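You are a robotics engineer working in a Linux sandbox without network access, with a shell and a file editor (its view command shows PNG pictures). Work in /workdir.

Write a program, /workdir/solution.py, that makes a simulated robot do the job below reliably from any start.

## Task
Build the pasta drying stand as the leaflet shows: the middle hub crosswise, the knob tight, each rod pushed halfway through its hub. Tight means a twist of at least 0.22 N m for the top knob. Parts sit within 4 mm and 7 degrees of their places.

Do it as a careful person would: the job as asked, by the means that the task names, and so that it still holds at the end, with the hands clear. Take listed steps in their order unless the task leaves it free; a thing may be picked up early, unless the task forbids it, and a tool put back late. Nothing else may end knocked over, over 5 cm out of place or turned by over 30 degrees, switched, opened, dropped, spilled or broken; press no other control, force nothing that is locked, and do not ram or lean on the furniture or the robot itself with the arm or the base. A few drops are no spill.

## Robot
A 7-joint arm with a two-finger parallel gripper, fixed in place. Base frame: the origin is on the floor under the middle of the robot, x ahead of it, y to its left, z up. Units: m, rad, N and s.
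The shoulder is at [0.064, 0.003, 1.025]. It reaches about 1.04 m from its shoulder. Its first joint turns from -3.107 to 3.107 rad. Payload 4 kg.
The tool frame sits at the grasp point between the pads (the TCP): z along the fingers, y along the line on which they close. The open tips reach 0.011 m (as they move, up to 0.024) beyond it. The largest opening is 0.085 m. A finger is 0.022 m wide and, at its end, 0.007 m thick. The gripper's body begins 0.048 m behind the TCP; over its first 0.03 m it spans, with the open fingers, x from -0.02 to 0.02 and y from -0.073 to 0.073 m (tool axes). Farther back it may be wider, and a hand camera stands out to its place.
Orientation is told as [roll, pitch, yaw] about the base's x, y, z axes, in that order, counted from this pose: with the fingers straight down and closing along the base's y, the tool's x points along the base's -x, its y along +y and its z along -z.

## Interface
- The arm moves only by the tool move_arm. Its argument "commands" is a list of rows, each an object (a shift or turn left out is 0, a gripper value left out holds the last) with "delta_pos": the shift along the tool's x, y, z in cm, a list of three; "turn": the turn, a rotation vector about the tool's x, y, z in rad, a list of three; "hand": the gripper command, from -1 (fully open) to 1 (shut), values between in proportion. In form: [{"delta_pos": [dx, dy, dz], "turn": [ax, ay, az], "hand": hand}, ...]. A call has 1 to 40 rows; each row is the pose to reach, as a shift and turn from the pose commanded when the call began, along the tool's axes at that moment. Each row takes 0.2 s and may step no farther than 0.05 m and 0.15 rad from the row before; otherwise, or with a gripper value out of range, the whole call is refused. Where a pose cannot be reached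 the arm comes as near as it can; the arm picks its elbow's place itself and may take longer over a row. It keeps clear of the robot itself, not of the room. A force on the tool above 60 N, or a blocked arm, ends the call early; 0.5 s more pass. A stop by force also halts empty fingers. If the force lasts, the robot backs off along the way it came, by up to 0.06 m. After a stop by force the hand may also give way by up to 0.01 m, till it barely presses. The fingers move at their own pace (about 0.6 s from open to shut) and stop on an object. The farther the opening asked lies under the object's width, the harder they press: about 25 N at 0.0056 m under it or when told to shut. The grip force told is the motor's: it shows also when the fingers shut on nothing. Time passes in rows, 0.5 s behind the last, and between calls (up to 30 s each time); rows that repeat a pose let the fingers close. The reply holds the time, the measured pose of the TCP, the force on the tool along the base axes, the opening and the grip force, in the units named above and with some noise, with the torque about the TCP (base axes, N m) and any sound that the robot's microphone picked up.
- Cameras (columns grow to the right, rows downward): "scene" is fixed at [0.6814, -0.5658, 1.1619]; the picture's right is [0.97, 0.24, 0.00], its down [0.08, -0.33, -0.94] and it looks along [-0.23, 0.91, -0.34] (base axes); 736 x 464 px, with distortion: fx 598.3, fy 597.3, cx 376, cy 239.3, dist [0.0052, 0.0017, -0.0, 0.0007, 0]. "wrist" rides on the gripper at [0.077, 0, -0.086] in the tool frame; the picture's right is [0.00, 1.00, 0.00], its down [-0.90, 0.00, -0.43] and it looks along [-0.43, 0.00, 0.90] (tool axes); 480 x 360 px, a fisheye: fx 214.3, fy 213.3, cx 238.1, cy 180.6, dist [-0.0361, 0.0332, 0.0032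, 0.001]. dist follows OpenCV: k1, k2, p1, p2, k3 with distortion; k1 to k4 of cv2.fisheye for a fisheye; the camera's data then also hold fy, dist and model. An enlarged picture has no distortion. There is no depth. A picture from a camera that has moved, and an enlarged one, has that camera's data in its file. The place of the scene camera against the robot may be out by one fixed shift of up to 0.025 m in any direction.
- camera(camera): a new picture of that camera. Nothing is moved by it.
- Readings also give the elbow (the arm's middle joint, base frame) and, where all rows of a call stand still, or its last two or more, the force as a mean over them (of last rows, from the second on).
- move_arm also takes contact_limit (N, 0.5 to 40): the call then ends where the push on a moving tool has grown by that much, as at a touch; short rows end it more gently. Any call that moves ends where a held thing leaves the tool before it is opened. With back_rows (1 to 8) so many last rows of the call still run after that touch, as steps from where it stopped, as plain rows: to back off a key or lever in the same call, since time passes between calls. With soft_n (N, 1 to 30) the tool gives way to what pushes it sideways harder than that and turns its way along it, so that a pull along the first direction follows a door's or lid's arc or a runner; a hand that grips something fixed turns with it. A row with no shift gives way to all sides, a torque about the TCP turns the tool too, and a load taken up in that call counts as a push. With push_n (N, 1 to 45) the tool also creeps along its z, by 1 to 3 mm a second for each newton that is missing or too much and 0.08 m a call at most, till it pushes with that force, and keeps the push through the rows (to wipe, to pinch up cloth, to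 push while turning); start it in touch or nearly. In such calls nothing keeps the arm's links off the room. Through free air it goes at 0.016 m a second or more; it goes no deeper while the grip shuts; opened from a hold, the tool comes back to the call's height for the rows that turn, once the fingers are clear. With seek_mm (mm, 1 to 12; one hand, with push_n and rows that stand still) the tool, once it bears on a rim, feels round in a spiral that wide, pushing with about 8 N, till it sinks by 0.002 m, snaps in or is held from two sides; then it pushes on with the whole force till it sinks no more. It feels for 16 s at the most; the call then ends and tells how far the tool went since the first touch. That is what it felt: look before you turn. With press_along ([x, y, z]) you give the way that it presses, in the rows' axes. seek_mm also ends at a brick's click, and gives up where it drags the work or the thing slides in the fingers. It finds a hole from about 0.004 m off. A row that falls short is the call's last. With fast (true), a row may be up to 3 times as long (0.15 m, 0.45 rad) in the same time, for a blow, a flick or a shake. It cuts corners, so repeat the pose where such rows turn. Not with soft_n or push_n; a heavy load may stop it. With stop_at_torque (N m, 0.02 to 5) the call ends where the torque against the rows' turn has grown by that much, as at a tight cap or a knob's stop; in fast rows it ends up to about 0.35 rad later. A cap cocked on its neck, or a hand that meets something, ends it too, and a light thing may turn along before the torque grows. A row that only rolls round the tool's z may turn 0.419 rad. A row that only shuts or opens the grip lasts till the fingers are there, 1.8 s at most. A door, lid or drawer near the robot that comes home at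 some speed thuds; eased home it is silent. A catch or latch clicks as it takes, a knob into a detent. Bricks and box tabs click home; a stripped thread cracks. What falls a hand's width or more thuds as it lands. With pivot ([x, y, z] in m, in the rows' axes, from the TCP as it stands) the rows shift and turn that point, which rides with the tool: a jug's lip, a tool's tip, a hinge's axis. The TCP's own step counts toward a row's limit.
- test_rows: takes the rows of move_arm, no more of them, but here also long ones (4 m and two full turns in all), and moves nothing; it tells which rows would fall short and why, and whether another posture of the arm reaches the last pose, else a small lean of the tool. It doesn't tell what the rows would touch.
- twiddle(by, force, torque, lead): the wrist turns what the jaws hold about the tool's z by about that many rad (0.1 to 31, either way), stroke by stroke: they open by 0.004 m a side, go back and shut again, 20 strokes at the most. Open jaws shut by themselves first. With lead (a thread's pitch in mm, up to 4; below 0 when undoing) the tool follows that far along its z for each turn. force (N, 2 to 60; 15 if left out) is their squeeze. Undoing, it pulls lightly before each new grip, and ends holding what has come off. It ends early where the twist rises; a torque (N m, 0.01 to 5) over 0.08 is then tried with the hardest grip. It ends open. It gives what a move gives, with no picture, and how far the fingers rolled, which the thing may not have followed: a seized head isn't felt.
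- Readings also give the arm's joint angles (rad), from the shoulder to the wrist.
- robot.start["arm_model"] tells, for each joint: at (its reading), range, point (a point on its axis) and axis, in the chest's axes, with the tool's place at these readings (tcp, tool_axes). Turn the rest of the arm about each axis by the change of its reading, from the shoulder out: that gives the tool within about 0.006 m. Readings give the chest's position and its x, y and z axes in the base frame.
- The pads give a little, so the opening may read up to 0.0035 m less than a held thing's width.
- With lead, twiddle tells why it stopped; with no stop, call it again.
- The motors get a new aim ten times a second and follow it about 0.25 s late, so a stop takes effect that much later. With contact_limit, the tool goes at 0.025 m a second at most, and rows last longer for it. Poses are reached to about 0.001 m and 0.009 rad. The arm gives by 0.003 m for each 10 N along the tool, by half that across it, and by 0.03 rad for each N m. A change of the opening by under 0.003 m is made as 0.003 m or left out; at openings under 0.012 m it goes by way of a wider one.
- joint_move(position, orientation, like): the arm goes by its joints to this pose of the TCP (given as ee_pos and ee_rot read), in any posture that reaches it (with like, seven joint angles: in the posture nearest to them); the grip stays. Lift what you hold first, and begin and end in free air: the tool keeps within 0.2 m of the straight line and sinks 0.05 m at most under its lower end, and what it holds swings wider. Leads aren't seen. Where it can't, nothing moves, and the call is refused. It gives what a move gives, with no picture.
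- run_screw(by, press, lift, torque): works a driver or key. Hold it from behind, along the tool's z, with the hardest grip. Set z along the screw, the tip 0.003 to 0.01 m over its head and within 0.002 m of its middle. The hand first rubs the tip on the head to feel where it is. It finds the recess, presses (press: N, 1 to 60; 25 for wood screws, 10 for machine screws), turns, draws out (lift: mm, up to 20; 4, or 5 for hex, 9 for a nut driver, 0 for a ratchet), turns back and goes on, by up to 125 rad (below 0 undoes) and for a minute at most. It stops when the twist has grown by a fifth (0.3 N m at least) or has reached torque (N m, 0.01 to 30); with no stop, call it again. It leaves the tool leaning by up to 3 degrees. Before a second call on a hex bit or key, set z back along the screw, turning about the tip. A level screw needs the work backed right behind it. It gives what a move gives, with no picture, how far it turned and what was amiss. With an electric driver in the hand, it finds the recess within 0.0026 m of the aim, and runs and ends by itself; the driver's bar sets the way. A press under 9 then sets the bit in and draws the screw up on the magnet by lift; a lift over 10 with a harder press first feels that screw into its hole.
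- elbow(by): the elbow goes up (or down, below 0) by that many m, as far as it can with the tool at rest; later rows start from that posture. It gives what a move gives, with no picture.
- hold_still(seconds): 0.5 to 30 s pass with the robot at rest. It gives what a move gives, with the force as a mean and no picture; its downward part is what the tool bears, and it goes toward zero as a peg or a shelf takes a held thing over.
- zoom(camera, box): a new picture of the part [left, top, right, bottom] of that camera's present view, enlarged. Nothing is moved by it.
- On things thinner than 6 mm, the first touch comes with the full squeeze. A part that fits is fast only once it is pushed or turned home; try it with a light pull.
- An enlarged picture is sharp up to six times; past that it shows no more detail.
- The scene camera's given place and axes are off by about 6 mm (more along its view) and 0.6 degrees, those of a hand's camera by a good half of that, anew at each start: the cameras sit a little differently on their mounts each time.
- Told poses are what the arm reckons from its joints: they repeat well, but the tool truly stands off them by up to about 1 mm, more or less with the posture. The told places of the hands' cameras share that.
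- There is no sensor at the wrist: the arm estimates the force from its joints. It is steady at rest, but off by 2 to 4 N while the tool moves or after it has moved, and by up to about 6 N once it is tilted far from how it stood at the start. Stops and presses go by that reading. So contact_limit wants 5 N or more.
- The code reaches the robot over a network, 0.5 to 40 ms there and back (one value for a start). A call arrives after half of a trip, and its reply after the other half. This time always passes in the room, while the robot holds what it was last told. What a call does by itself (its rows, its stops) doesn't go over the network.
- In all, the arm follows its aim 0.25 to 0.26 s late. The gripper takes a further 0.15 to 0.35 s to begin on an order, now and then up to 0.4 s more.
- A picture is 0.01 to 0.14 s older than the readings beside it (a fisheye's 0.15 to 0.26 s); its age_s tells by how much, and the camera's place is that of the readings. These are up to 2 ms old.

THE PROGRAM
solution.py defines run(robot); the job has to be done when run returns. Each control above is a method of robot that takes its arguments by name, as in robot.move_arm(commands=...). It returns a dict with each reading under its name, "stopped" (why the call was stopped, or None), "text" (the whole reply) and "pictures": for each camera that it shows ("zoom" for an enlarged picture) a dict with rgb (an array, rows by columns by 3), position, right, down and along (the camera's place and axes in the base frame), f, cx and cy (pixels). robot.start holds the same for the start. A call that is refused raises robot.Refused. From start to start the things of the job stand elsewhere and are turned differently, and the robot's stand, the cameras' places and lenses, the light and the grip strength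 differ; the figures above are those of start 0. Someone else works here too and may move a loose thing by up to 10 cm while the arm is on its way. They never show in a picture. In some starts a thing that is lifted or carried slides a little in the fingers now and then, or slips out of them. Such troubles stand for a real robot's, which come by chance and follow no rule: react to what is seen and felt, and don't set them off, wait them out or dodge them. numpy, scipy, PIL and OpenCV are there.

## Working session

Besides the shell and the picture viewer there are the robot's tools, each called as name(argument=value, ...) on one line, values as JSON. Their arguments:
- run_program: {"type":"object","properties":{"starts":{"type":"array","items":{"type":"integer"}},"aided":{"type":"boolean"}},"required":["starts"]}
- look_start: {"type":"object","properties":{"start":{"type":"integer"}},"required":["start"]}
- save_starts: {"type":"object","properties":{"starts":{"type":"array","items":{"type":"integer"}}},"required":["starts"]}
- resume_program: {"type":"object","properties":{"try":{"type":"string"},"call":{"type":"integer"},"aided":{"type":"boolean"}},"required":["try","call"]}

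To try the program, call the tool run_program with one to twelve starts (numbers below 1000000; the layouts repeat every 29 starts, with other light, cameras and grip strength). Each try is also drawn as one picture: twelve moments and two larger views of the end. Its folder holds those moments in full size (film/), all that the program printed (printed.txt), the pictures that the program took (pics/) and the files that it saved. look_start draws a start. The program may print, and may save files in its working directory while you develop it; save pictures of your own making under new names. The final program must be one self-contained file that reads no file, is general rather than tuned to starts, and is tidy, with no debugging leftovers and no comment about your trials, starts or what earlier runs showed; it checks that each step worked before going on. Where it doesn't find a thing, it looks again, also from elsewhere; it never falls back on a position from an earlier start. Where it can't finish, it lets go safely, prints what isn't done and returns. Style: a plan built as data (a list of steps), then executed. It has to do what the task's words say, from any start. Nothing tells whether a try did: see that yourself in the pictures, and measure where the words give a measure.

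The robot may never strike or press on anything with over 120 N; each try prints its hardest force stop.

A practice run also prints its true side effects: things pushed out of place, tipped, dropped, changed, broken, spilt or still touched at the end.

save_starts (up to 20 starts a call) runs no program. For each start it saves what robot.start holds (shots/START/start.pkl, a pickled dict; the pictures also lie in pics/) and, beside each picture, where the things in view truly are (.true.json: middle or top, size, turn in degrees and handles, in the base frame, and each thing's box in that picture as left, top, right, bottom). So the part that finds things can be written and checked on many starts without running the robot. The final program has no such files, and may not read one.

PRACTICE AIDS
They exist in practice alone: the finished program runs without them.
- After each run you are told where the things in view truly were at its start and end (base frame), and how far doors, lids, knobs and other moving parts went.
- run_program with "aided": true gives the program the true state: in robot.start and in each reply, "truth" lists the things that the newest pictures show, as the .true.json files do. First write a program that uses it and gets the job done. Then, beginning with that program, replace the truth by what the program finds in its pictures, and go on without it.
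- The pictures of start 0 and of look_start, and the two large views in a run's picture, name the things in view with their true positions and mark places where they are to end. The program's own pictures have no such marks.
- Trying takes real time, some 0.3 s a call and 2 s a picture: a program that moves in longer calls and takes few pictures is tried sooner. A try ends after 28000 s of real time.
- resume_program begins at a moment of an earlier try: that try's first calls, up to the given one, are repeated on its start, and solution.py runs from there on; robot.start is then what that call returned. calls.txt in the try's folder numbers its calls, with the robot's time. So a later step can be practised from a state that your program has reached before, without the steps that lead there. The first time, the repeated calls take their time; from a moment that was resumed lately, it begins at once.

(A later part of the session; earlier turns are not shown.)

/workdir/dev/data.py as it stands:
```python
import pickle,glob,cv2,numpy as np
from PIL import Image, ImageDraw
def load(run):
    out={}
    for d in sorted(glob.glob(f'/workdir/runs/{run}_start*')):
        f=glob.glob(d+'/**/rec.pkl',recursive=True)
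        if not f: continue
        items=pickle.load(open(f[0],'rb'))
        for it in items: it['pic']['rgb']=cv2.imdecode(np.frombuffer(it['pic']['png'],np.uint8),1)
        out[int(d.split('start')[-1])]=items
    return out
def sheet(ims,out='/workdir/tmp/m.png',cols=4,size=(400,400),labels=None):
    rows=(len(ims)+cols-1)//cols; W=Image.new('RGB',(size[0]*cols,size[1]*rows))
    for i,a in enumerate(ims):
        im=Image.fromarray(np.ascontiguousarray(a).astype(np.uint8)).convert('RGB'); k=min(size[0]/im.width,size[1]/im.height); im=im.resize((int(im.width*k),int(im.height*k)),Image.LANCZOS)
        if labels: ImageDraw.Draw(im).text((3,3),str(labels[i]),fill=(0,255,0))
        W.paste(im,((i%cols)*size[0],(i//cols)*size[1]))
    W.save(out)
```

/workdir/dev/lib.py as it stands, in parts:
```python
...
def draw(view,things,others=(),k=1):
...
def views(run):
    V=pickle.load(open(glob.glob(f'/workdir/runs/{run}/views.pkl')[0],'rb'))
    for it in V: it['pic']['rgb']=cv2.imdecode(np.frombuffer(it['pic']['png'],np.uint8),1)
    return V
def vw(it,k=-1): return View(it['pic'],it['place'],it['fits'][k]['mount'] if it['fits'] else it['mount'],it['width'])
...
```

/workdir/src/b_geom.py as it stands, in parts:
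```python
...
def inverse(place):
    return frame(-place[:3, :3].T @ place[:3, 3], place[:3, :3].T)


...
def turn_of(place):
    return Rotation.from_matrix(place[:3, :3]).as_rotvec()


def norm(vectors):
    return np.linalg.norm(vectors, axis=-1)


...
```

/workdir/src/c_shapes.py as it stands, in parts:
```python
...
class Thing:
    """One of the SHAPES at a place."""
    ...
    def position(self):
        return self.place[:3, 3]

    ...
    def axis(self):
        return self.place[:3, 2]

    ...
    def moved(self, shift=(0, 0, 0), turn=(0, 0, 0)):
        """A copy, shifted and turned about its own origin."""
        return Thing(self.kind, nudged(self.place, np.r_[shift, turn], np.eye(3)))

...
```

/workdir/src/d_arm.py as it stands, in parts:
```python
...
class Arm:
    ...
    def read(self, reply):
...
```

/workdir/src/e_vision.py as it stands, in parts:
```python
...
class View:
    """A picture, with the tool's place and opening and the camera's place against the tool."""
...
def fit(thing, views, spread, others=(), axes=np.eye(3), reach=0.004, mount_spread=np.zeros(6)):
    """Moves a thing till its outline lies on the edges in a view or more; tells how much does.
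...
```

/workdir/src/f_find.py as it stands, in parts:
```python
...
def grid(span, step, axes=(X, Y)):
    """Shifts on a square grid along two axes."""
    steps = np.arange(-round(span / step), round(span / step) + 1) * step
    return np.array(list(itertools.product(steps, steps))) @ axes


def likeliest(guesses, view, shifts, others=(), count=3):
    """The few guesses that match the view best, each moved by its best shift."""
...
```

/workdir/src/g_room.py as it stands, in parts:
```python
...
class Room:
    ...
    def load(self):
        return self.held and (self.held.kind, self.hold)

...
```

```bash
cd /workdir && grep -c . runs/024_start118/log.txt; grep -v "go \[" runs/024_start118/log.txt | sed -n '8,60p' | cut -c1-170; echo; grep -v "go \[" runs/024_start20/log.txt | sed -n '/probe/,$p' | head -40 | cut -c1-170
```

```text
295
  36.2 #24    fit v6 foot 0.92 [466.5 325.4 751.7] moved [ 0.1 -0.4  0.2] [0.  0.  0.7] err [ 0.5 -0.6 -0.3] tilt 0
  36.2 #24    fit v6 foot 0.92 [466.5 325.4 751.7] moved [0. 0. 0.] [0.  0.  0.1] err [ 0.5 -0.6 -0.3] tilt 0
  36.2 #24   best/3 v0 leaflet 0.99 [544.  444.6 745.1] moved [ 6.3 -5.9 -0.1] [0.  0.  4.8] 
  36.2 #24   best/3 v0 board 0.79 [401.8 349.  751.7] moved [-4.8 -0.4  0. ] [ 0.   0.  -0.1] 
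  36.2 #24   search 
  41.1 #25    scan 
  42.1 #28     identify v8 knob 0.94 [278.5 271.4 768.2] moved [ 0.3 -3.7 -5.5] [0.  0.  0.7] err [-0.5  0.4 -0.8] tilt 0
  42.1 #29     identify v9 hub 0.95 [202.1 529.8 765.2] moved [ 7.9 -9.4 -8.5] [  0.    0.  133.4] err [ 1.1  0.8 -0.8] tilt 0
  42.1 #30     identify v10 hub 0.92 [220.7 622.4 765.2] moved [-0.5  2.3 -8.5] [0. 0. 9.] err [ 1.7  1.4 -0.8] tilt 0
  42.1 #31     identify v11 hub 0.00 [137.6 466.7 765.4] moved [  9.4 -30.4  -8.3] [  0.    0.  139.3] err [ 0.6  0.7 -0.6] tilt 0
  42.1 #32     identify v12 hub 0.00 [138.1 466.4 765.7] moved [-32.1   5.3  -8. ] [  0.    0.  139.5] err [ 1.1  0.4 -0.3] tilt 0
  42.1 #33     identify v13 collar 0.91 [276.1 561.4 769.6] moved [-2.1  4.3 -4.1] [ 0.   0.  27.2] err [ 1.1  0.4 -0.4] tilt 0
  42.1 #34     identify v14 collar 0.90 [335.3 550.6 769.5] moved [-2.9  2.5 -4.2] [ 0.   0.  64.1] err [ 1.3 -0.4 -0.5] tilt 0
  42.1 #35     identify v15 collar 0.25 [245.5 488.3 764.7] moved [15.3 27.1 -9. ] [42.9 99.8 99.8] err [-29.5 -72.7  -5.3] tilt 0
  42.1 #36     identify v16 collar 0.38 [537.9  23.7 752.8] moved [ 31.7   0.6 -20.9] [ 42.1 100.6 100.6] err [ 362.9 -354.3  -17.2] tilt 0
  42.1 #37     identify v17 collar 0.35 [542.8 185.6 764.5] moved [21.6 -8.6 -9.2] [85.  34.8 34.8] err [ 367.8 -192.4   -5.5] tilt 0
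  42.1 #38     identify v18 collar 0.31 [266.8 258.5 764.6] moved [-29.4  22.4  -9.1] [78.9 51.4 51.4] err [  91.8 -119.5   -5.4] tilt 0
  42.1 #39     identify v19 collar 0.00 [566.2 284.1 769.7] moved [-12.  27.  -4.] [ 0.   0.  22.5] err [ 232.2 -266.9   -0.3] tilt 0
  42.1 #40     identify v20 collar 0.09 [185.1 488.4 764.7] moved [ 23.9 -20.7  -9. ] [ 41.9 100.7 100.7] err [ 10.1 110.4  -5.3] tilt 0
  42.1 #41     identify v21 collar 0.42 [645.7 286.4 764.8] moved [  1.5 -27.8  -8.9] [85.  34.9 34.9] err [ 311.7 -264.6   -5.2] tilt 0
  42.1 #42     identify v22 collar 0.00 [578.3 422.4 764.7] moved [30.1 30.3 -9. ] [85. 35. 35.] err [ 244.3 -128.6   -5.3] tilt 0
  42.1 #43     best/9 v23 rod 0.96 [589.2 156.9 770.8] moved [0.6 1.4 0.1] [ 0.1 -0.1 -0.5] err [ 0.2 -0.1 -0.2] tilt 90 ends [-0.5 -0. ]
  42.1 #43     best/11 v23 rod 0.96 [589.  156.9 770.9] moved [-0.1  0.   0.2] [ 0. -0. -0.] err [ 0.  -0.1 -0.1] tilt 90 ends [-0.3  0.1]
  42.1 #44     best/9 v24 rod 0.94 [567.6 187.8 770.7] moved [-1.   0.2  0. ] [ 0.1 -0.1 -0.5] err [ 4.6  3.8 -0.3] tilt 90 ends [-0.5 -0.1]
  42.1 #44     best/11 v24 rod 0.97 [560.7 181.1 770.9] moved [-7.  -6.7  0.1] [ 0. -0.  0.] err [-2.3 -2.9 -0.1] tilt 90 ends [-0.4  0.1]
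  42.1 #45     best/9 v25 rod 0.97 [615.2 130.4 770.5] moved [-1.4  0.8 -0.2] [-0.1  0.1 -0.7] err [ 0.2 -0.6 -0.5] tilt 90 ends [-0.8 -0.1]
  42.1 #45     best/11 v25 rod 0.97 [615.4 130.8 770.8] moved [0.2 0.4 0.2] [-0.  0.  0.] err [ 0.4 -0.2 -0.2] tilt 90 ends [-0.6  0.1]
  42.1 #46     best/9 v26 rod 0.86 [553.2 225.4 770.7] moved [-1.4 -0.1  0. ] [-0.1  0.1 -0.6] err [16.2 15.4 -0.3] tilt 90 ends [-0.5 -0. ]
  42.1 #46     best/11 v26 rod 0.93 [537.2 209.9 771. ] moved [-16.  -15.5   0.3] [ 0. -0.  0.] err [ 0.2 -0.1 -0. ] tilt 90 ends [-0.2  0.2]
  42.1 #47     best/9 v27 rod 0.95 [636.2 100.3 771.6] moved [-4.4  0.8  0.9] [-0.1  0.1 -0.8] err [-4.8 -3.7  0.6] tilt 90 ends [0.2 1. ]
  42.1 #47     best/11 v27 rod 0.95 [640.9 105.  771.7] moved [4.7 4.7 0.1] [-0.   0.   0.1] err [-0.1  1.   0.7] tilt 90 ends [0.3 1.1]
  42.1 #48     best/9 v28 rod 0.75 [666.1 284.5 771.2] moved [-2.5  3.   0.5] [-0.1  0.1  2.2] err [103.1 100.5   0.2] tilt 90 ends [-0.1  0.5]
  42.1 #48     best/11 v28 rod 0.78 [644.5 263.6 771.4] moved [-21.6 -20.9   0.2] [-0.   0.   0.1] err [81.5 79.6  0.4] tilt 90 ends [0.  0.7]
  42.1 #49     best/9 v29 rod 0.36 [539.5 191.7 770.8] moved [-5.1  2.2  0.1] [-0.   0.   1.6] err [  2.5 -18.3  -0.2] tilt 90 ends [-0.3 -0.2]
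  42.1 #49     best/11 v29 rod 0.36 [543.6 196.9 770.9] moved [4.2 5.2 0.1] [ 0. -0.  0.] err [  6.6 -13.1  -0.1] tilt 90 ends [-0.2 -0.1]
  59.8 #51    scan 
  60.8 #54     identify v31 hub 0.81 [138.1 467.4 765.7] moved [-31.2  21.1  -8. ] [  0.    0.  139.2] err [ 1.1  1.4 -0.3] tilt 0
  60.8 #55     identify v32 collar 0.73 [175.2 379.4 769.6] moved [-12.1   5.1  -4.1] [ 0.  0. 40.] err [ 0.2  1.4 -0.4] tilt 0
  60.8 #56     best/9 v33 rod 0.14 [225.9 594.7 770.6] moved [ 1.2 -6.  -0.1] [ 0. -0.  0.] err [-311.1  384.7   -0.4] tilt 90 ends [-0.4 -0.3]
  60.8 #56     best/11 v33 rod 0.18 [201.8 591.5 770.9] moved [-24.1  -3.3   0.3] [ 0. -0.  0.] err [-335.2  381.5   -0.1] tilt 90 ends [-0.1 -0. ]
  60.8 #57     best/9 v34 rod 0.11 [127.1 548.6 770.5] moved [-5.7 -0.2 -0.2] [-0.  0. -0.] err [-409.9  338.6   -0.5] tilt 90 ends [-0.5 -0.5]
  60.8 #57     best/11 v34 rod 0.11 [127.1 548.4 770.5] moved [ 0.  -0.1 -0. ] [-0.  0. -0.] err [-409.9  338.4   -0.5] tilt 90 ends [-0.6 -0.5]
  60.8 #58     best/9 v35 rod 0.10 [151.  525.7 770.5] moved [ 0.2 -1.  -0.2] [-0.   0.   1.3] err [-386.   315.7   -0.5] tilt 90 ends [-0.6 -0.4]
  60.8 #58     best/11 v35 rod 0.10 [154.6 555.  770.6] moved [ 3.7 29.3  0.1] [ 0. -0.  0.] err [-382.4  345.    -0.4] tilt 90 ends [-0.5 -0.4]
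  71.7 #62    scan 
  77.1 #66    scan 
  78.1 #69     best/9 v38 rod 0.16 [244.6 679.2 771.2] moved [ 0.3 -4.9  0.5] [ 0.  -0.  -1.4] err [-292.4  469.2    0.2] tilt 90 ends [0.1 0.2]
  78.1 #69     best/11 v38 rod 0.17 [268.6 679.2 771.4] moved [24.  -0.1  0.2] [-0. -0.  0.] err [-268.4  469.2    0.4] tilt 90 ends [0.3 0.4]
  78.1 #70     best/9 v39 rod 0.17 [731.2 173.9 771.1] moved [-5.2 -0.3  0.4] [-0.   0.   1.5] err [90.2 69.9  0.1] tilt 90 ends [0.  0.1]
  78.1 #70     best/11 v39 rod 0.18 [730.4 197.8 771. ] moved [-0.8 23.9 -0.1] [-0. -0.  0.] err [89.4 93.8 -0. ] tilt 90 ends [-0.1  0.1]
  78.1 #71     best/9 v40 rod 0.22 [345.3 427.5 770.7] moved [ 1.  -0.6 -0. ] [-0.  -0.   1.7] err [-191.7  217.5   -0.3] tilt 90 ends [-0.5 -0.2]
  78.1 #71     best/11 v40 rod 0.23 [332.8 439.9 770.6] moved [-12.5  12.4  -0.1] [-0.  -0.   0.2] err [-204.2  229.9   -0.4] tilt 90 ends [-0.6 -0.2]
  89.9 #76    scan 

  97.8 #81  carry_out ===== probe (real 139)
 106.1 #87   fetch 
 106.1 #87    search 
 111.8 #91    look_again 
 112.8 #93     best/9 v38 rod 1.00 [447.9 308.9 771.8] moved [-0.2 -1.3  0.2] [ 0.  -0.   0.1] err [-0.1 -0.1  0.8] tilt 90 ends [0.5 1.2]
 112.8 #93     best/1 v38 rod 1.00 [447.8 308.8 772.1] moved [-0.1 -0.1  0.2] [ 0. -0.  0.] err [-0.2 -0.2  1.1] tilt 90 ends [0.7 1.4]
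 112.8 #93     measure_end 
 112.8 #94      best/9 v39 rod 0.95 [447.7 308.4 772. ] moved [-0.2 -0.5 -0. ] [0. 0. 0.] err [-0.3 -0.6  1. ] tilt 90 ends [0.7 1.4]
 114.9 #95    close_on rod [459 320 785] [45  0 16] w 0.010 cost 4.51
 126.9 #101   measure_hold 
 127.9 #103   hold v40 rod 0.97 [186.7 413.  946.1] moved [ 0.2 -0.1  0.5] [ 0.1 -0.  -0. ] err [-0.3 -0.   1.1] tilt 90 ends [1.7 0.5]
 131.9 #106   measure_hold 
 132.9 #108   hold v42 rod 0.96 [197.2 415.2 871.2] moved [ 0.1  0.  -0.1] [-0.1  0.4 -0. ] err [-0.8  0.2  1.2] tilt 90 ends [1.6 0.8]
 132.9 #109   fetch 
 144.9 #114   measure_hold 
 145.9 #116   hold v44 rod 0.93 [ 389.8  245.3 1011.1] moved [-0.2  0.1 -0. ] [ 0.2 -0.   0. ] err [ 0.8 -0.7  1.1] tilt 90 ends [1.8 0.3]
 150.2 #119   measure_hold 
 151.2 #121   hold v46 rod 0.94 [388.5 255.7 934.9] moved [ 0.4 -0.2 -0.3] [ 0.   0.  -0.1] err [ 0.5 -0.3  0.9] tilt 91 ends [ 1.4 -0.6]
 151.2 #122   fetch 
 159.7 #126   measure_hold 
 160.7 #128   hold v48 rod 0.96 [ 195.3  373.6 1074.7] moved [-0.  -0.4  0.8] [ 0.   0.  -0.1] err [ 0.3 -0.4  0.7] tilt 90 ends [ 1.5 -0. ]
 163.2 #130   measure_hold 
 164.2 #132   hold v50 rod 0.96 [204.4 375.9 999.4] moved [-0.1 -0.   0.3] [0.  0.1 0. ] err [ 0.4 -0.1  1.4] tilt 90 ends [1.  0.7]
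 164.2 #133  carry_out ===== draw the hand clear (real 216)
 164.2 #133   set_down 
 164.2 #133    TROUBLE there is no place to put the part
 164.2 #133   set_down 
 164.2 #133    TROUBLE there is no place to put the part
 164.2 #133   set_down 
 164.2 #133    TROUBLE there is no place to put the part
 164.2 #133   set_down 
 164.2 #133    TROUBLE there is no place to put the part
 164.2 #133   set_down 
 164.2 #133    TROUBLE there is no place to put the part
 164.2 #133   set_down 
 164.2 #133    TROUBLE there is no place to put the part
 164.2 #133   set_down 
 164.2 #133    TROUBLE there is no place to put the part
 164.2 #133   set_down 
 164.2 #133    TROUBLE there is no place to put the part
```

```bash
cd /workdir && cat > tmp/s1.py <<'E'
exec(open('dev/lib.py').read())
ims=[];lab=[]
for n in (100,122,126,143):
    V=views(f'024_start{n}'); S=[v for v in V if v['name']=='scene']
    for i in (1,2,3,7): ims.append(S[i]['pic']['rgb']); lab.append(f'{n}/{i}')
    p=S[1]['pic']; print({k:(v if k not in('rgb','png') else np.shape(v)) for k,v in p.items()})
print(pickle.load(open('shots/27/start.pkl','rb'))['pictures']['scene']['along'])
sheet(ims,cols=4,size=(400,400),labels=lab)
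E
python3 tmp/s1.py
```

```text
{'position': array([-0.5 ,  0.47,  1.2 ]), 'right': array([ 0.04, -1.  ,  0.  ]), 'down': array([-0.35, -0.01, -0.94]), 'along': array([ 0.94,  0.04, -0.35]), 'f': 1122.6, 'cx': 426.3, 'cy': 250.3, 'age_s': 0.038, 'png': (), 'rgb': (461, 736, 3)}
{'position': array([-0.37,  0.66,  1.3 ]), 'right': array([-0.51, -0.86,  0.  ]), 'down': array([-0.44,  0.26, -0.86]), 'along': array([ 0.74, -0.44, -0.51]), 'f': 1196.6, 'cx': 447.2, 'cy': 374.4, 'age_s': 0.035, 'png': (), 'rgb': (461, 736, 3)}
{'position': array([-0.51,  0.52,  1.16]), 'right': array([-0.12, -0.99,  0.  ]), 'down': array([-0.32,  0.04, -0.95]), 'along': array([ 0.94, -0.12, -0.32]), 'f': 1013.6, 'cx': 475.0, 'cy': 227.6, 'age_s': 0.031, 'png': (), 'rgb': (461, 736, 3)}
{'position': array([ 0.67, -0.39,  1.24]), 'right': array([0.91, 0.41, 0.  ]), 'down': array([ 0.18, -0.41, -0.89]), 'along': array([-0.36,  0.81, -0.45]), 'f': 1036.3, 'cx': 429.7, 'cy': 292.6, 'age_s': 0.078, 'png': (), 'rgb': (461, 736, 3)}
[ 0.78 -0.47 -0.41]
```

View /workdir/tmp/m.png

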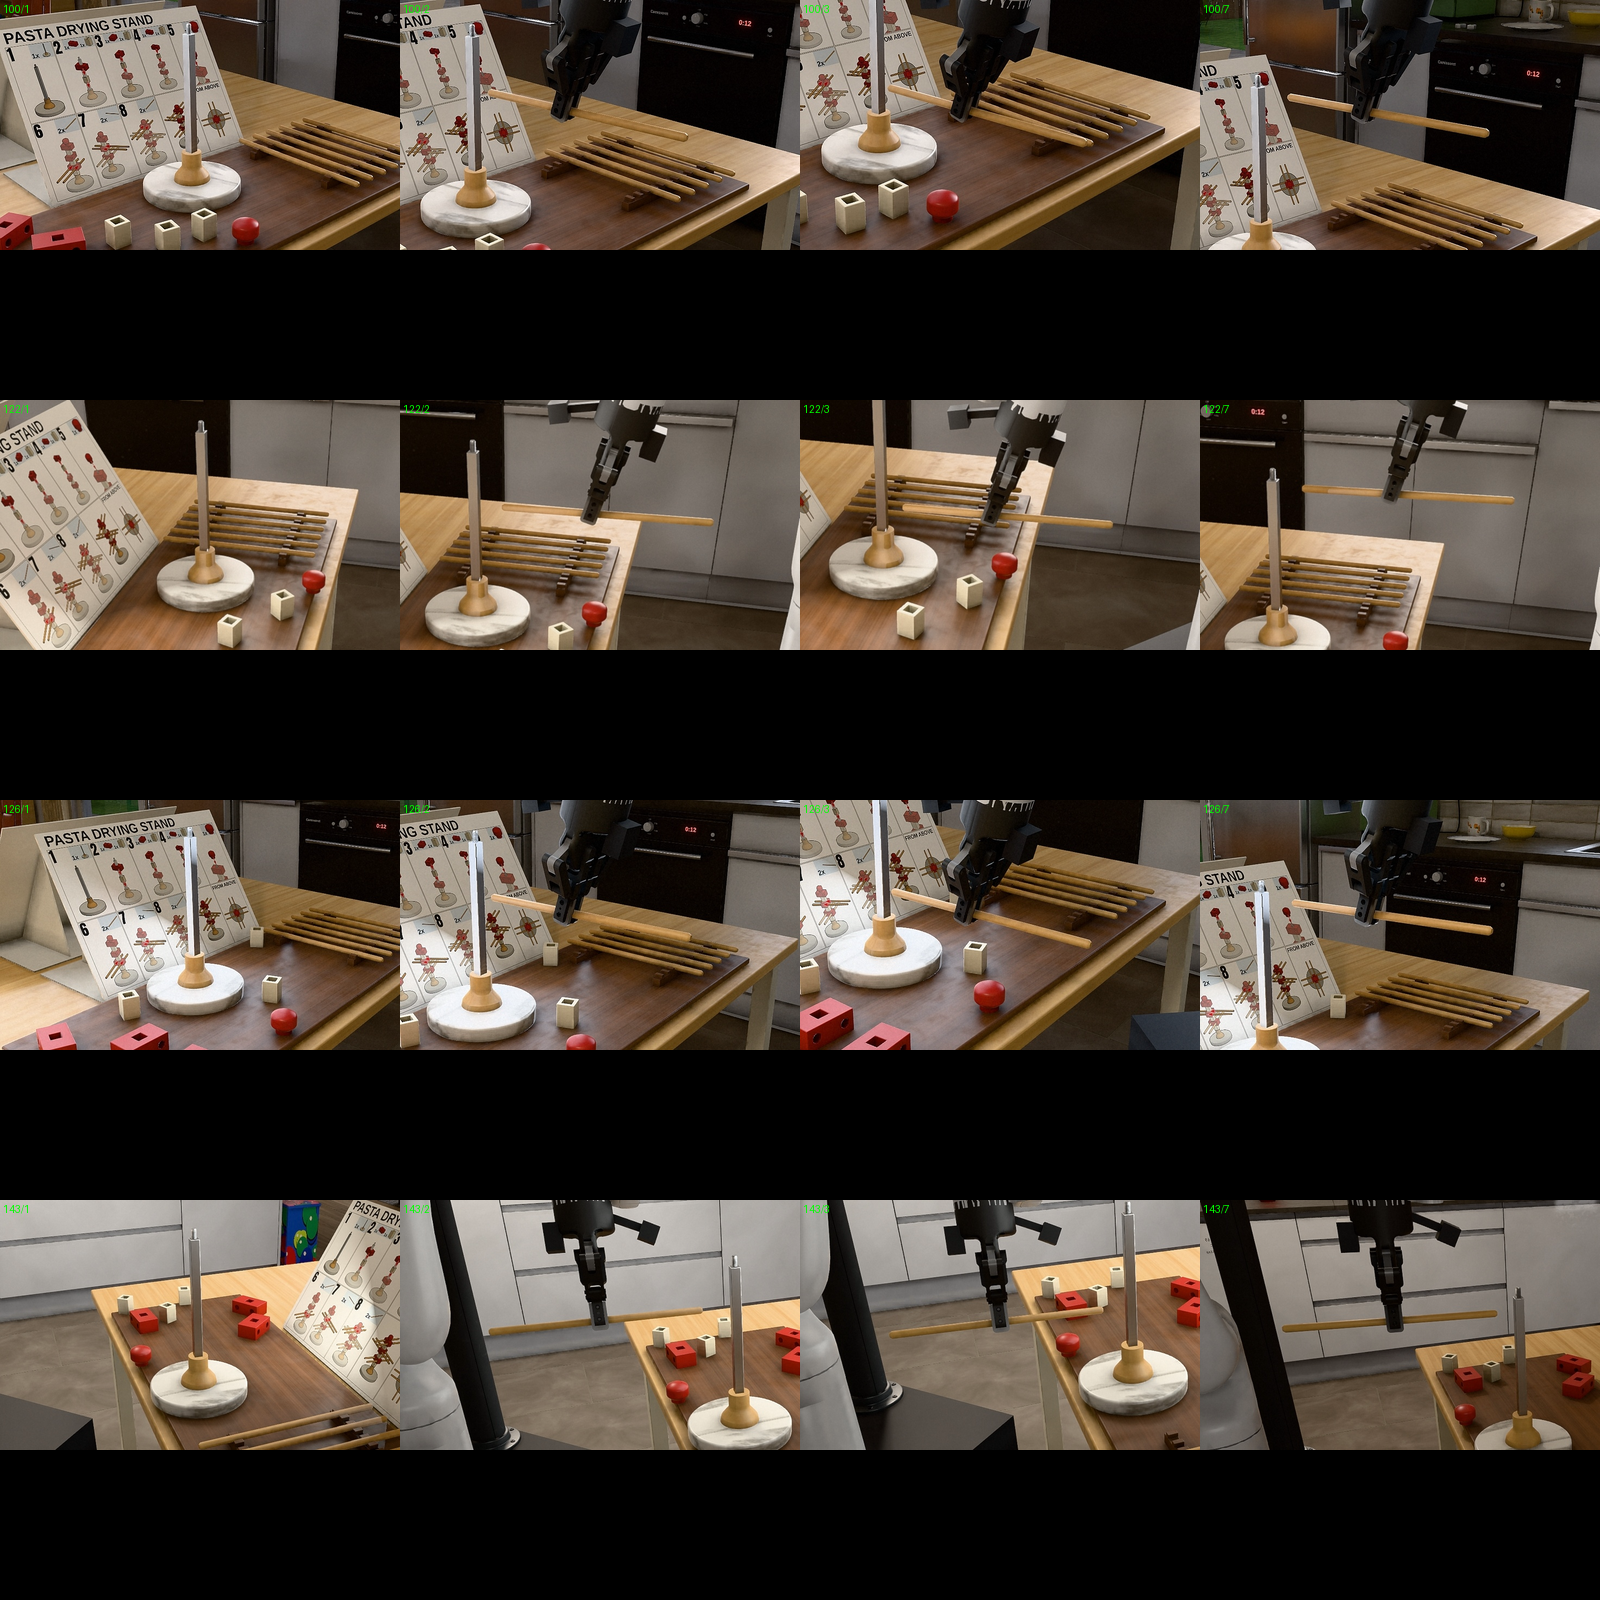

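```bash
cd /workdir && cat > tmp/s2.py <<'E'
exec(open('dev/lib.py').read())
ims=[];lab=[]
for n in (118,11):
    V=views(f'024_start{n}'); W=[i for i,v in enumerate(V) if v['pic'].get('model')=='fisheye']
    print(W[:16])
    for i in W[1:9]: ims.append(V[i]['pic']['rgb']); lab.append(f'{n}/{i}')
sheet(ims,cols=4,size=(400,300),labels=lab)
E
python3 tmp/s2.py; grep -E "rod 0\.[7-9]|scan|carry_out|TROUB" runs/024_start11/log.txt | grep -v "best/9" | head -40 | cut -c1-150
```

```text
[0, 7, 30, 36, 37, 41, 42, 43, 45, 47, 49, 52, 66, 79, 94, 106]
[0, 7, 24, 26, 28, 31, 32, 37, 44, 64, 78, 97, 110, 122, 137, 148]
   0.0 #0  carry_out ===== find the foot and the parts (real 0)
  37.3 #25    scan 
  38.3 #36     best/11 v16 rod 0.92 [586.7 302.5 771.1] moved [-0.2  0.1  0.3] [-0.  0. -0.] err [-0.3  0.5  0.1] tilt 90 ends [-0.   0.2]
  38.3 #37     best/11 v17 rod 0.92 [560.9 328.6 770.7] moved [-4.8 -4.5  0.3] [-0.  0.  0.] err [-0.1 -0.4 -0.3] tilt 90 ends [-0.6  0.1]
  38.3 #38     best/11 v18 rod 0.92 [612.4 275.7 770.9] moved [-0.3 -0.1  0.3] [-0.  0. -0.] err [-0.6 -0.3 -0.1] tilt 90 ends [-0.2  0. ]
  38.3 #39     best/11 v19 rod 0.90 [639.3 250.5 770.8] moved [0.5 0.8 0.2] [-0.  0.  0.] err [ 0.3  0.5 -0.2] tilt 90 ends [-0.3 -0. ]
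  38.3 #40     best/11 v20 rod 0.92 [666.2 224.2 770.4] moved [-0.3 -0.1  0.1] [-0.  0. -0.] err [ 1.2  1.2 -0.6] tilt 90 ends [-0.7 -0.5]
  38.3 #41     best/11 v21 rod 0.95 [510.7 278.7 770.5] moved [17.6 18.   0.2] [ 0.  -0.  -0.3] err [-50.3 -50.3  -0.5] tilt 90 ends [-1.1  0.1]
  51.5 #45    scan 
  60.1 #51    scan 
  67.7 #57    scan 
  79.8 #66    scan 
  87.7 #72    scan 
  96.4 #80    scan 
  97.4 #86  carry_out ===== probe (real 144)
 110.7 #94     scan 
 140.4 #118     scan 
 157.3 #137     scan 
 180.7 #161     scan 
 198.1 #177     scan 
 212.9 #193     scan 
 238.8 #214     scan 
 256.4 #228     scan 
 278.0 #244     scan 
 301.8 #261     scan 
 323.1 #278     scan 
 352.3 #305     best/1 v204 rod 0.98 [559.7 327.2 772.7] moved [-0.4 -0.4  0.9] [ 0. -0.  0.] err [-1.3 -1.8  1.7] tilt 90 ends [1.4 1.9]
 367.3 #316   hold v206 rod 0.92 [205.1 314.2 946.6] moved [ 0.5 -0.4  0.5] [-0.3  0.4  0. ] err [-0.9 -1.8  2.6] tilt 90 ends [0.9 4.4]
 373.9 #322   hold v208 rod 0.93 [212.6 321.6 871.8] moved [-0.3  0.3  0.4] [-0.1  0.1 -0. ] err [-0.4 -1.4  1.8] tilt 90 ends [1.2 3.3]
 383.7 #329   hold v210 rod 0.85 [ 202.1  549.1 1009.6] moved [0.  0.  0.2] [-0.2 -0.2  0. ] err [-0.9  0.1  2.6] tilt 91 ends [3.7 1.4]
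 388.8 #334   hold v212 rod 0.89 [211.6 541.4 935.3] moved [-0.2  0.1 -0.3] [ 0.   0.1 -0. ] err [-0.4  0.4  2.3] tilt 91 ends [3.8 0.8]
 398.7 #341   hold v214 rod 0.90 [ 233.4  286.4 1074.3] moved [-0.4  0.3  0.1] [-0.1 -0.1  0. ] err [-0.6 -0.6  2.3] tilt 91 ends [4.  0.5]
 402.3 #345   hold v216 rod 0.91 [241.7 293.6 999.5] moved [-0.1 -0.   0.6] [-0.  0.  0.] err [-0.3 -0.4  2.5] tilt 91 ends [4.9 1.1]
 402.3 #346  carry_out ===== draw the hand clear (real 574)
```

View /workdir/tmp/m.png

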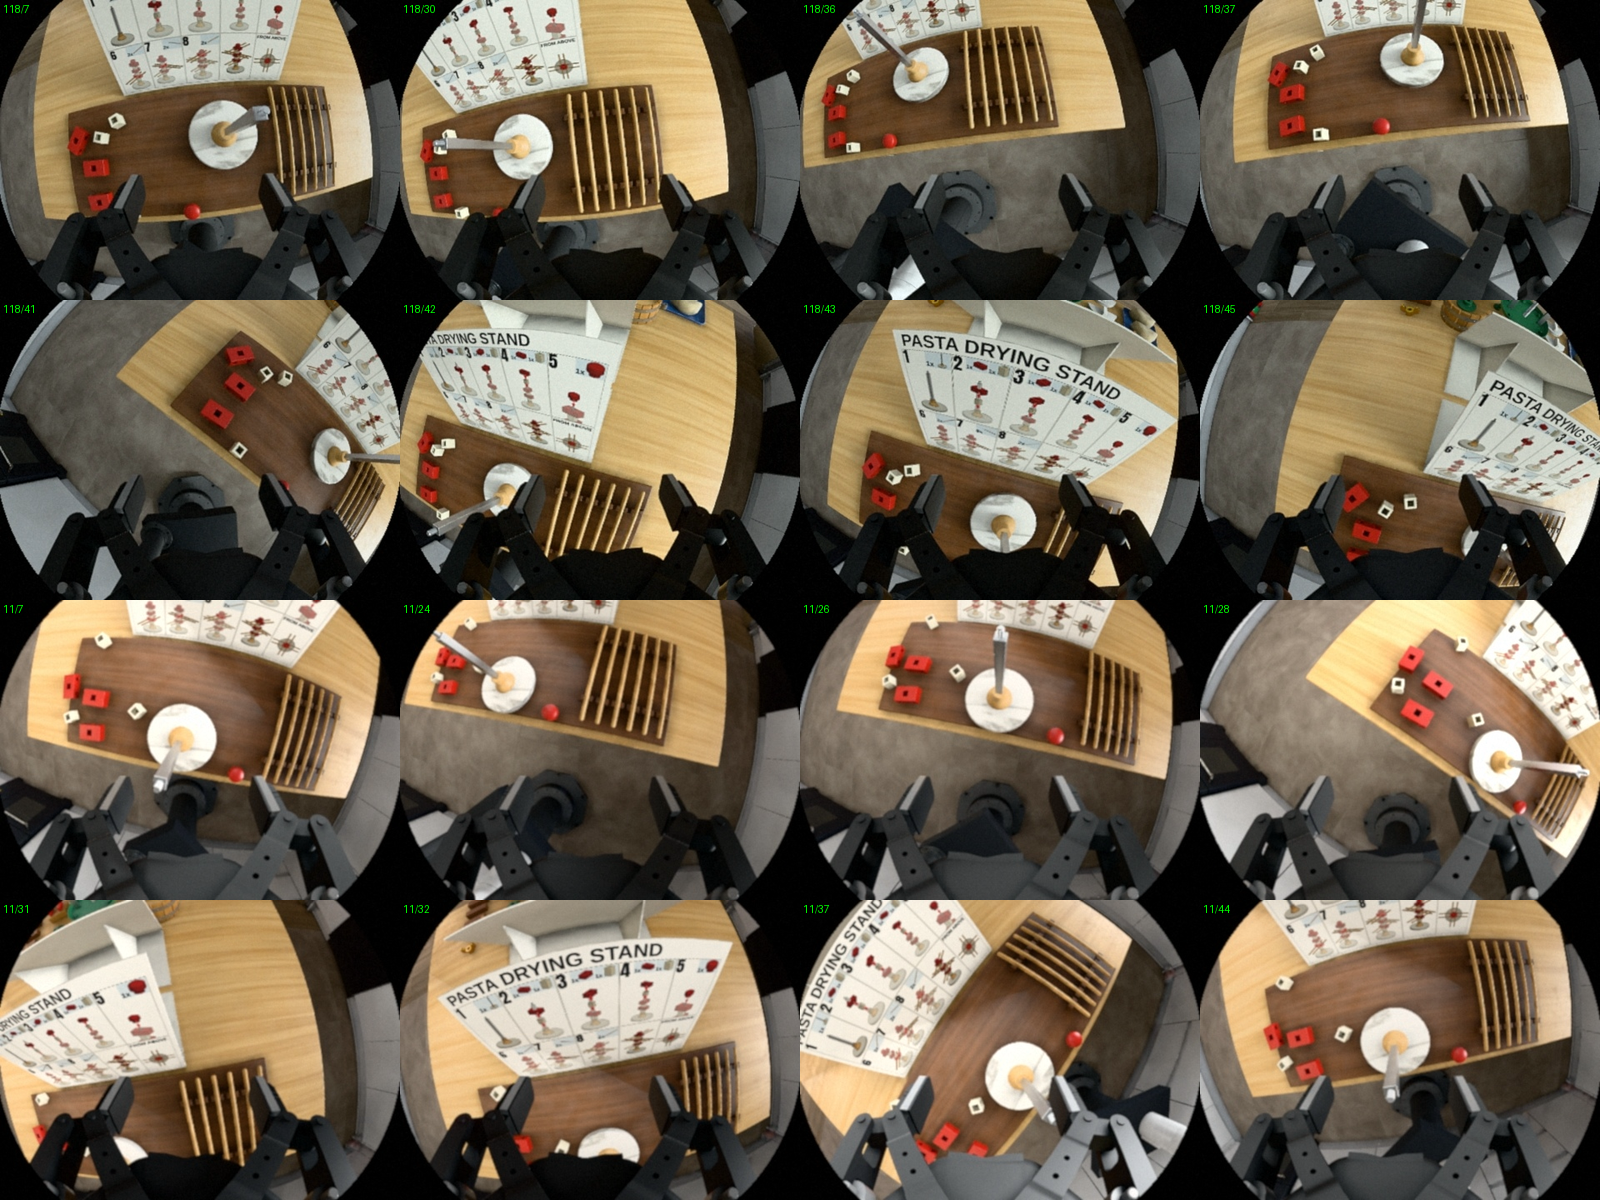

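```bash
cd /workdir && python3 - <<'E'
import json,glob,numpy as np,re,pickle
for n in range(29):
    T=json.load(open(f'shots/{n}/pics/000_scene.true.json'))['things']+json.load(open(f'shots/{n}/pics/000_wrist.true.json'))['things']
    b=[t for t in T if 'board' in t['name']]
    if b: 
        r=[t for t in T if 'rod' in t['name']]; u=np.array([1,-1,0])/2**.5
        print(n,{k:v for k,v in b[0].items() if k in('size','centre')}, round(max((np.array(t['centre'])-b[0]['centre'])@u for t in r),3))
for d in sorted(glob.glob('runs/02[14]_start*')):
    l=[x for x in open(d+'/log.txt') if ' board ' in x]
    V=pickle.load(open(d+'/views.pkl','rb')); b=[t for v in V for t in v['truth'] or [] if 'board' in t['name']]
    f=[f for v in V for f in v['fits'] if f['kind']=='board'][-1]
    e=f['place'][:3,3]-b[0]['centre'] if b else np.zeros(3)
    print(d,round(f['score'],2),np.round([e@np.array([1,-1,0])/2**.5*1000,e@np.array([1,1,0])/2**.5*1000],1))
E
```

```text
1 {'centre': [0.357, 0.4, 0.756], 'size': [0.78, 0.31, 0.032]} 0.363
3 {'centre': [0.428, 0.329, 0.756], 'size': [0.78, 0.31, 0.032]} 0.363
5 {'centre': [0.373, 0.373, 0.756], 'size': [0.78, 0.31, 0.032]} 0.363
6 {'centre': [0.428, 0.258, 0.756], 'size': [0.78, 0.31, 0.032]} 0.363
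7 {'centre': [0.428, 0.4, 0.756], 'size': [0.78, 0.31, 0.032]} 0.363
8 {'centre': [0.392, 0.293, 0.756], 'size': [0.78, 0.31, 0.032]} 0.363
9 {'centre': [0.378, 0.376, 0.756], 'size': [0.78, 0.31, 0.032]} 0.363
10 {'centre': [0.357, 0.4, 0.756], 'size': [0.78, 0.31, 0.032]} 0.363
12 {'centre': [0.499, 0.4, 0.756], 'size': [0.78, 0.31, 0.032]} 0.363
13 {'centre': [0.383, 0.509, 0.756], 'size': [0.78, 0.31, 0.032]} 0.363
14 {'centre': [0.322, 0.435, 0.756], 'size': [0.78, 0.31, 0.032]} 0.363
16 {'centre': [0.377, 0.443, 0.756], 'size': [0.78, 0.31, 0.032]} 0.364
17 {'centre': [0.504, 0.319, 0.756], 'size': [0.78, 0.31, 0.032]} 0.363
19 {'centre': [0.463, 0.364, 0.756], 'size': [0.78, 0.31, 0.032]} 0.363
21 {'centre': [0.373, 0.445, 0.756], 'size': [0.78, 0.31, 0.032]} 0.363
22 {'centre': [0.428, 0.329, 0.756], 'size': [0.78, 0.31, 0.032]} 0.363
24 {'centre': [0.463, 0.364, 0.756], 'size': [0.78, 0.31, 0.032]} 0.363
27 {'centre': [0.341, 0.407, 0.756], 'size': [0.78, 0.31, 0.032]} 0.363
28 {'centre': [0.357, 0.4, 0.756], 'size': [0.78, 0.31, 0.032]} 0.363
runs/021_start100 0.89 [-0.   1.1]
runs/021_start118 0.77 [-16.4   0.6]
runs/021_start119 0.87 [1.3 1.1]
runs/021_start121 0.84 [-0.3  1.5]
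runs/021_start122 0.81 [-0.4  1.3]
runs/021_start123 0.89 [-0.2  0.6]
runs/021_start124 0.77 [-13.2   2.2]
runs/021_start125 0.75 [-16.8  -0.3]
runs/021_start126 0.9 [0.9 0.6]
runs/021_start143 0.86 [0.1 0.5]
runs/024_start100 0.89 [0.4 1.8]
runs/024_start11 0.77 [-20.3   0.6]
runs/024_start118 0.79 [-15.7   1.3]
runs/024_start12 0.84 [-1.6  0.3]
runs/024_start122 0.81 [0.5 0.8]
runs/024_start126 0.91 [-0.3  0.5]
runs/024_start143 0.88 [-0.3 -0.8]
runs/024_start20 0.8 [-16.5   1.3]
```

```bash
cd /workdir && cat > tmp/s3.py <<'E'
exec(open('dev/lib.py').read())
ims=[];lab=[]
def relview(it,place): return View(it['pic'],it['place'],inverse(it['place'])@place,it['width'])
def rod_err(rod,truth):
    t=min([t for t in truth if 'rod' in t['name']],key=lambda t:norm(t['centre']-rod.position))
    lo,hi=t['foot_top_z']; e=sorted(rod.position[2]+s*0.14*rod.axis[2] for s in(-1,1))
    return (rod.position-t['centre'])*1000, np.array([e[0]-lo-.005,e[1]-hi+.005])*1000
for n in (100,122,126,143,118,11,12,20):
    V=views(f'024_start{n}'); S=[i for i,v in enumerate(V) if v['name']=='scene']
    foot=Thing('foot',V[S[2]]['foot']); it=V[S[1]]
    place=it['place']@it['mount']; p0=place.copy(); view=relview(it,place)
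    g=likeliest([foot],view,grid(0.048,0.003,view.place[:3,:2].T))
    place[:3,3]+=foot.position-g[0].position; view=relview(it,place)
    for reach in (0.006,0.002): sc=fit(foot,view,np.zeros(6),mount_spread=[0.015]*3+[0.01]*3,reach=reach)
    place=view.place; d=inverse(p0)@place
    print(n,'score %.2f'%sc,d[:3,3]*1000,np.degrees(turn_of(d)))
    ims.append(draw(view,[foot]));lab.append(str(n))
    pickle.dump(place,open(f'tmp/scene{n}.pkl','wb'))
    for i in S[2:]:
        it=V[i]; side=relview(it,place); top=vw(V[i-1]); rod=Thing('rod',it['rod'].copy()); e0=rod_err(rod,it['truth'])
        s=fit(rod,[top,side],[0.003,0.0005,0.003,0.005,0.08,0.005],[foot],it['place'][:3,:3]); s2=fit(rod.moved(),side,np.full(6,1e-6),[foot])
        print('   ',i,'%.2f %.2f'%(s,s2),*e0,'->',*rod_err(rod,it['truth']),'pitch %.2f'%np.degrees(rod.axis[2]))
        if i==S[3]: ims.append(draw(side,[rod],[foot]));lab.append(str(n))
sheet(ims,cols=4,size=(480,300),labels=lab)
E
python3 tmp/s3.py
```

```text
100 score 0.85 [13.48  4.66  9.07] [-0.42  0.04 -0.14]
    29 0.91 0.88 [ 0.22 -0.03  0.81] [ 1.7  -0.07] -> [0.17 0.01 0.17] [ 0.44 -0.1 ] pitch 0.30
    31 0.96 0.97 [0.4  0.26 1.36] [-0.33  3.04] -> [0.25 0.12 0.7 ] [0.12 1.27] pitch -0.23
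    33 0.89 0.87 [ 0.49 -0.16  0.94] [ 3.64 -1.75] -> [ 1.07  0.12 -0.48] [ 1.38 -2.34] pitch 0.47
    35 0.89 0.87 [ 1.03 -0.25  0.72] [ 3.22 -1.78] -> [ 1.23  0.13 -0.39] [ 1.42 -2.2 ] pitch 0.49
    37 0.96 0.98 [0.59 0.97 0.69] [0.33 1.05] -> [ 0.56  0.93 -0.53] [ 0.25 -1.31] pitch 0.09
    39 0.96 0.98 [0.2  0.74 1.77] [ 3.62 -1.07] -> [0.09 0.62 0.3 ] [ 0.73 -1.13] pitch 0.64
122 score 0.77 [-8.67 10.44  9.57] [-0.21  0.03 -0.13]
    32 0.92 0.93 [-0.14 -0.34  1.56] [1.39 1.74] -> [-0.27 -0.47  0.55] [-0.59  1.69] pitch -0.47
    34 0.88 0.88 [-1.05 -0.35  1.5 ] [2.16 1.84] -> [-0.99 -0.24  0.07] [0.42 0.73] pitch -0.27
    36 0.75 0.64 [-0.64  0.13  1.87] [1.54 2.19] -> [-0.82  0.33  0.39] [-2.03  2.81] pitch 0.99
    38 0.85 0.81 [-0.12  0.03  1.44] [1.21 1.67] -> [ 0.64 -0.68 -1.7 ] [-2.66 -0.74] pitch 0.39
    40 0.92 0.93 [-0.1  -0.65  0.85] [0.97 1.72] -> [-0.05 -0.6   0.58] [0.72 1.44] pitch -0.35
    42 0.88 0.88 [-0.31 -0.57  1.95] [0.4  2.51] -> [-0.13 -0.35  1.  ] [-0.14  1.14] pitch -0.47
126 score 0.83 [ 7.57 -0.18  5.23] [-0.48  0.03 -0.12]
    34 0.90 0.86 [0.72 0.56 0.48] [-0.28  1.25] -> [0.76 0.62 1.16] [1.07 1.25] pitch 0.04
    36 0.98 0.98 [0.43 0.35 0.83] [0.43 0.23] -> [0.51 0.42 1.22] [1.09 0.34] pitch -0.05
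    38 0.91 0.89 [-0.25  1.07  0.59] [0.59 0.58] -> [-0.41  1.28 -0.77] [ 0.1  -1.64] pitch -0.05
    40 0.83 0.79 [-0.59  0.97  0.23] [-0.66  0.12] -> [-0.42  0.84 -0.61] [-1.05 -1.17] pitch 0.18
    42 0.97 0.99 [1.14 0.46 0.69] [-0.16  1.53] -> [1.04 0.39 0.79] [0.28 1.31] pitch -0.21
    44 0.96 0.98 [0.26 0.87 0.33] [-2.74  3.39] -> [0.04 0.65 0.67] [-0.39  1.72] pitch -0.43
143 score 0.78 [ 2.18 -0.35 15.81] [-0.29 -0.03  0.05]
    30 0.91 0.91 [-0.44 -0.18 -0.89] [-2.4   0.61] -> [ 0.32  0.7  -0.7 ] [-0.05 -1.35] pitch 0.55
    32 0.95 0.96 [-1.02 -0.42  0.29] [-0.61  0.18] -> [-0.87 -0.13  0.41] [ 1.18 -1.37] pitch -0.09
    34 0.92 0.97 [-0.42 -0.02  0.42] [ 2.24 -1.4 ] -> [-1.23  0.84 -0.6 ] [ 0.07 -1.26] pitch -0.55
    36 0.92 0.96 [-0.43 -0.37  0.09] [ 1.72 -1.55] -> [-1.07  0.29 -1.42] [-0.42 -2.42] pitch -0.41
    38 0.91 0.93 [-0.76  0.27 -0.75] [ 1.23 -2.74] -> [-0.13  0.87 -0.73] [-0.59 -0.86] pitch -0.76
    40 0.90 0.92 [-0.75  0.25 -0.96] [ 1.87 -2.78] -> [-0.9   0.17 -1.06] [-0.02 -1.1 ] pitch -0.80
118 score 0.89 [ 5.22  4.54 -4.12] [-0.21 -0.13  0.16]
    207 0.85 0.84 [-0.19  0.06  0.66] [0.51 0.8 ] -> [0.26 0.66 0.02] [-0.19  0.22] pitch -0.08
    209 0.95 0.97 [-0.49 -0.3   0.05] [-0.12  0.21] -> [-0.02  0.22 -0.47] [-0.62 -0.33] pitch -0.06
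    211 0.93 0.93 [0.46 0.38 0.4 ] [0.1 0.7] -> [ 0.91 -0.16 -3.09] [-5.35 -0.83] pitch 0.93
    213 0.89 0.85 [0.49 0.61 0.37] [0.01 0.72] -> [ 0.79  0.19 -3.46] [-5.93 -0.99] pitch 1.01
    215 0.93 0.93 [0.43 0.41 0.1 ] [0.99 0.21] -> [0.28 0.28 0.02] [0.54 0.51] pitch 0.20
    217 0.88 0.85 [0.49 0.55 1.05] [0.87 0.23] -> [0.35 0.39 0.94] [0.64 0.24] pitch 0.12
11 score 0.81 [11.11 -0.1  -0.69] [ 0.18 -0.05  0.74]
    207 0.90 0.90 [-0.92 -1.79  2.64] [0.85 4.43] -> [-0.93 -1.67 -0.2 ] [-0.68  0.28] pitch -0.20
    209 0.92 0.92 [-0.39 -1.38  1.75] [1.21 3.29] -> [ 0.23 -0.6  -1.64] [-0.83 -1.45] pitch 0.08
    211 0.87 0.88 [-0.86  0.12  2.58] [3.73 1.42] -> [-0.09 -0.52  0.08] [ 0.22 -0.07] pitch 0.76
    213 0.87 0.87 [-0.44  0.44  2.34] [3.82 0.85] -> [ 0.38 -0.31 -0.69] [-0.25 -1.13] pitch 0.64
    215 0.94 0.97 [-0.64 -0.63  2.29] [4.04 0.55] -> [-0.29 -0.25  0.09] [ 0.98 -0.8 ] pitch 0.45
    217 0.91 0.92 [-0.32 -0.35  2.49] [4.9  1.08] -> [ 0.33  0.33 -0.49] [ 0.43 -0.41] pitch 0.85
12 score 0.76 [-12.91  20.28  -5.01] [-0.05  0.04 -0.38]
    40 0.97 0.97 [ 0.04  0.92 -0.24] [0.5  0.03] -> [-0.2   0.82 -1.08] [-1.49  0.33] pitch 0.58
    42 0.83 0.77 [0.67 0.1  0.03] [-0.93  0.98] -> [ 0.41 -0.11 -0.41] [-0.73 -0.1 ] pitch 0.13
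    44 0.88 0.90 [ 1.15 -0.28  1.51] [ 3.25 -1.23] -> [0.62 0.19 1.92] [ 2.94 -0.1 ] pitch 0.40
    46 0.90 0.89 [1.4  0.04 2.68] [ 5.76 -0.4 ] -> [1.13 0.25 1.71] [2.6  0.82] pitch 1.27
    48 0.97 0.98 [0.24 0.75 2.69] [3.37 1.02] -> [-0.38  0.06 -0.77] [-2.27 -0.26] pitch 1.44
    50 0.95 0.95 [0.77 1.05 2.73] [ 5.19 -0.73] -> [ 0.28  0.55 -0.63] [-1.64 -0.62] pitch 1.64
20 score 0.75 [15.3   9.53 -4.24] [-0.17 -0.12  0.7 ]
    41 0.97 0.98 [-0.29 -0.    1.14] [1.74 0.54] -> [ 0.3   0.15 -0.32] [-0.25 -0.38] pitch 0.38
    43 0.96 0.96 [-0.85  0.21  1.19] [1.6  0.77] -> [-0.97  0.19 -0.21] [-0.18 -0.25] pitch 0.40
    45 0.90 0.87 [ 0.81 -0.71  1.06] [1.78 0.33] -> [ 0.65  0.14 -0.62] [-0.09 -1.14] pitch 0.20
    47 0.95 0.96 [ 0.54 -0.3   0.9 ] [ 1.37 -0.57] -> [ 0.52  0.08 -0.16] [-0.51 -0.82] pitch 0.55
    49 0.97 0.97 [ 0.34 -0.42  0.75] [1.5  0.99] -> [ 0.46 -0.36 -0.56] [-0.15  0.04] pitch 0.24
    51 0.97 0.97 [ 0.44 -0.13  1.36] [1.01 0.71] -> [ 0.83 -0.03 -0.05] [-0.5 -0.6] pitch 0.18
```

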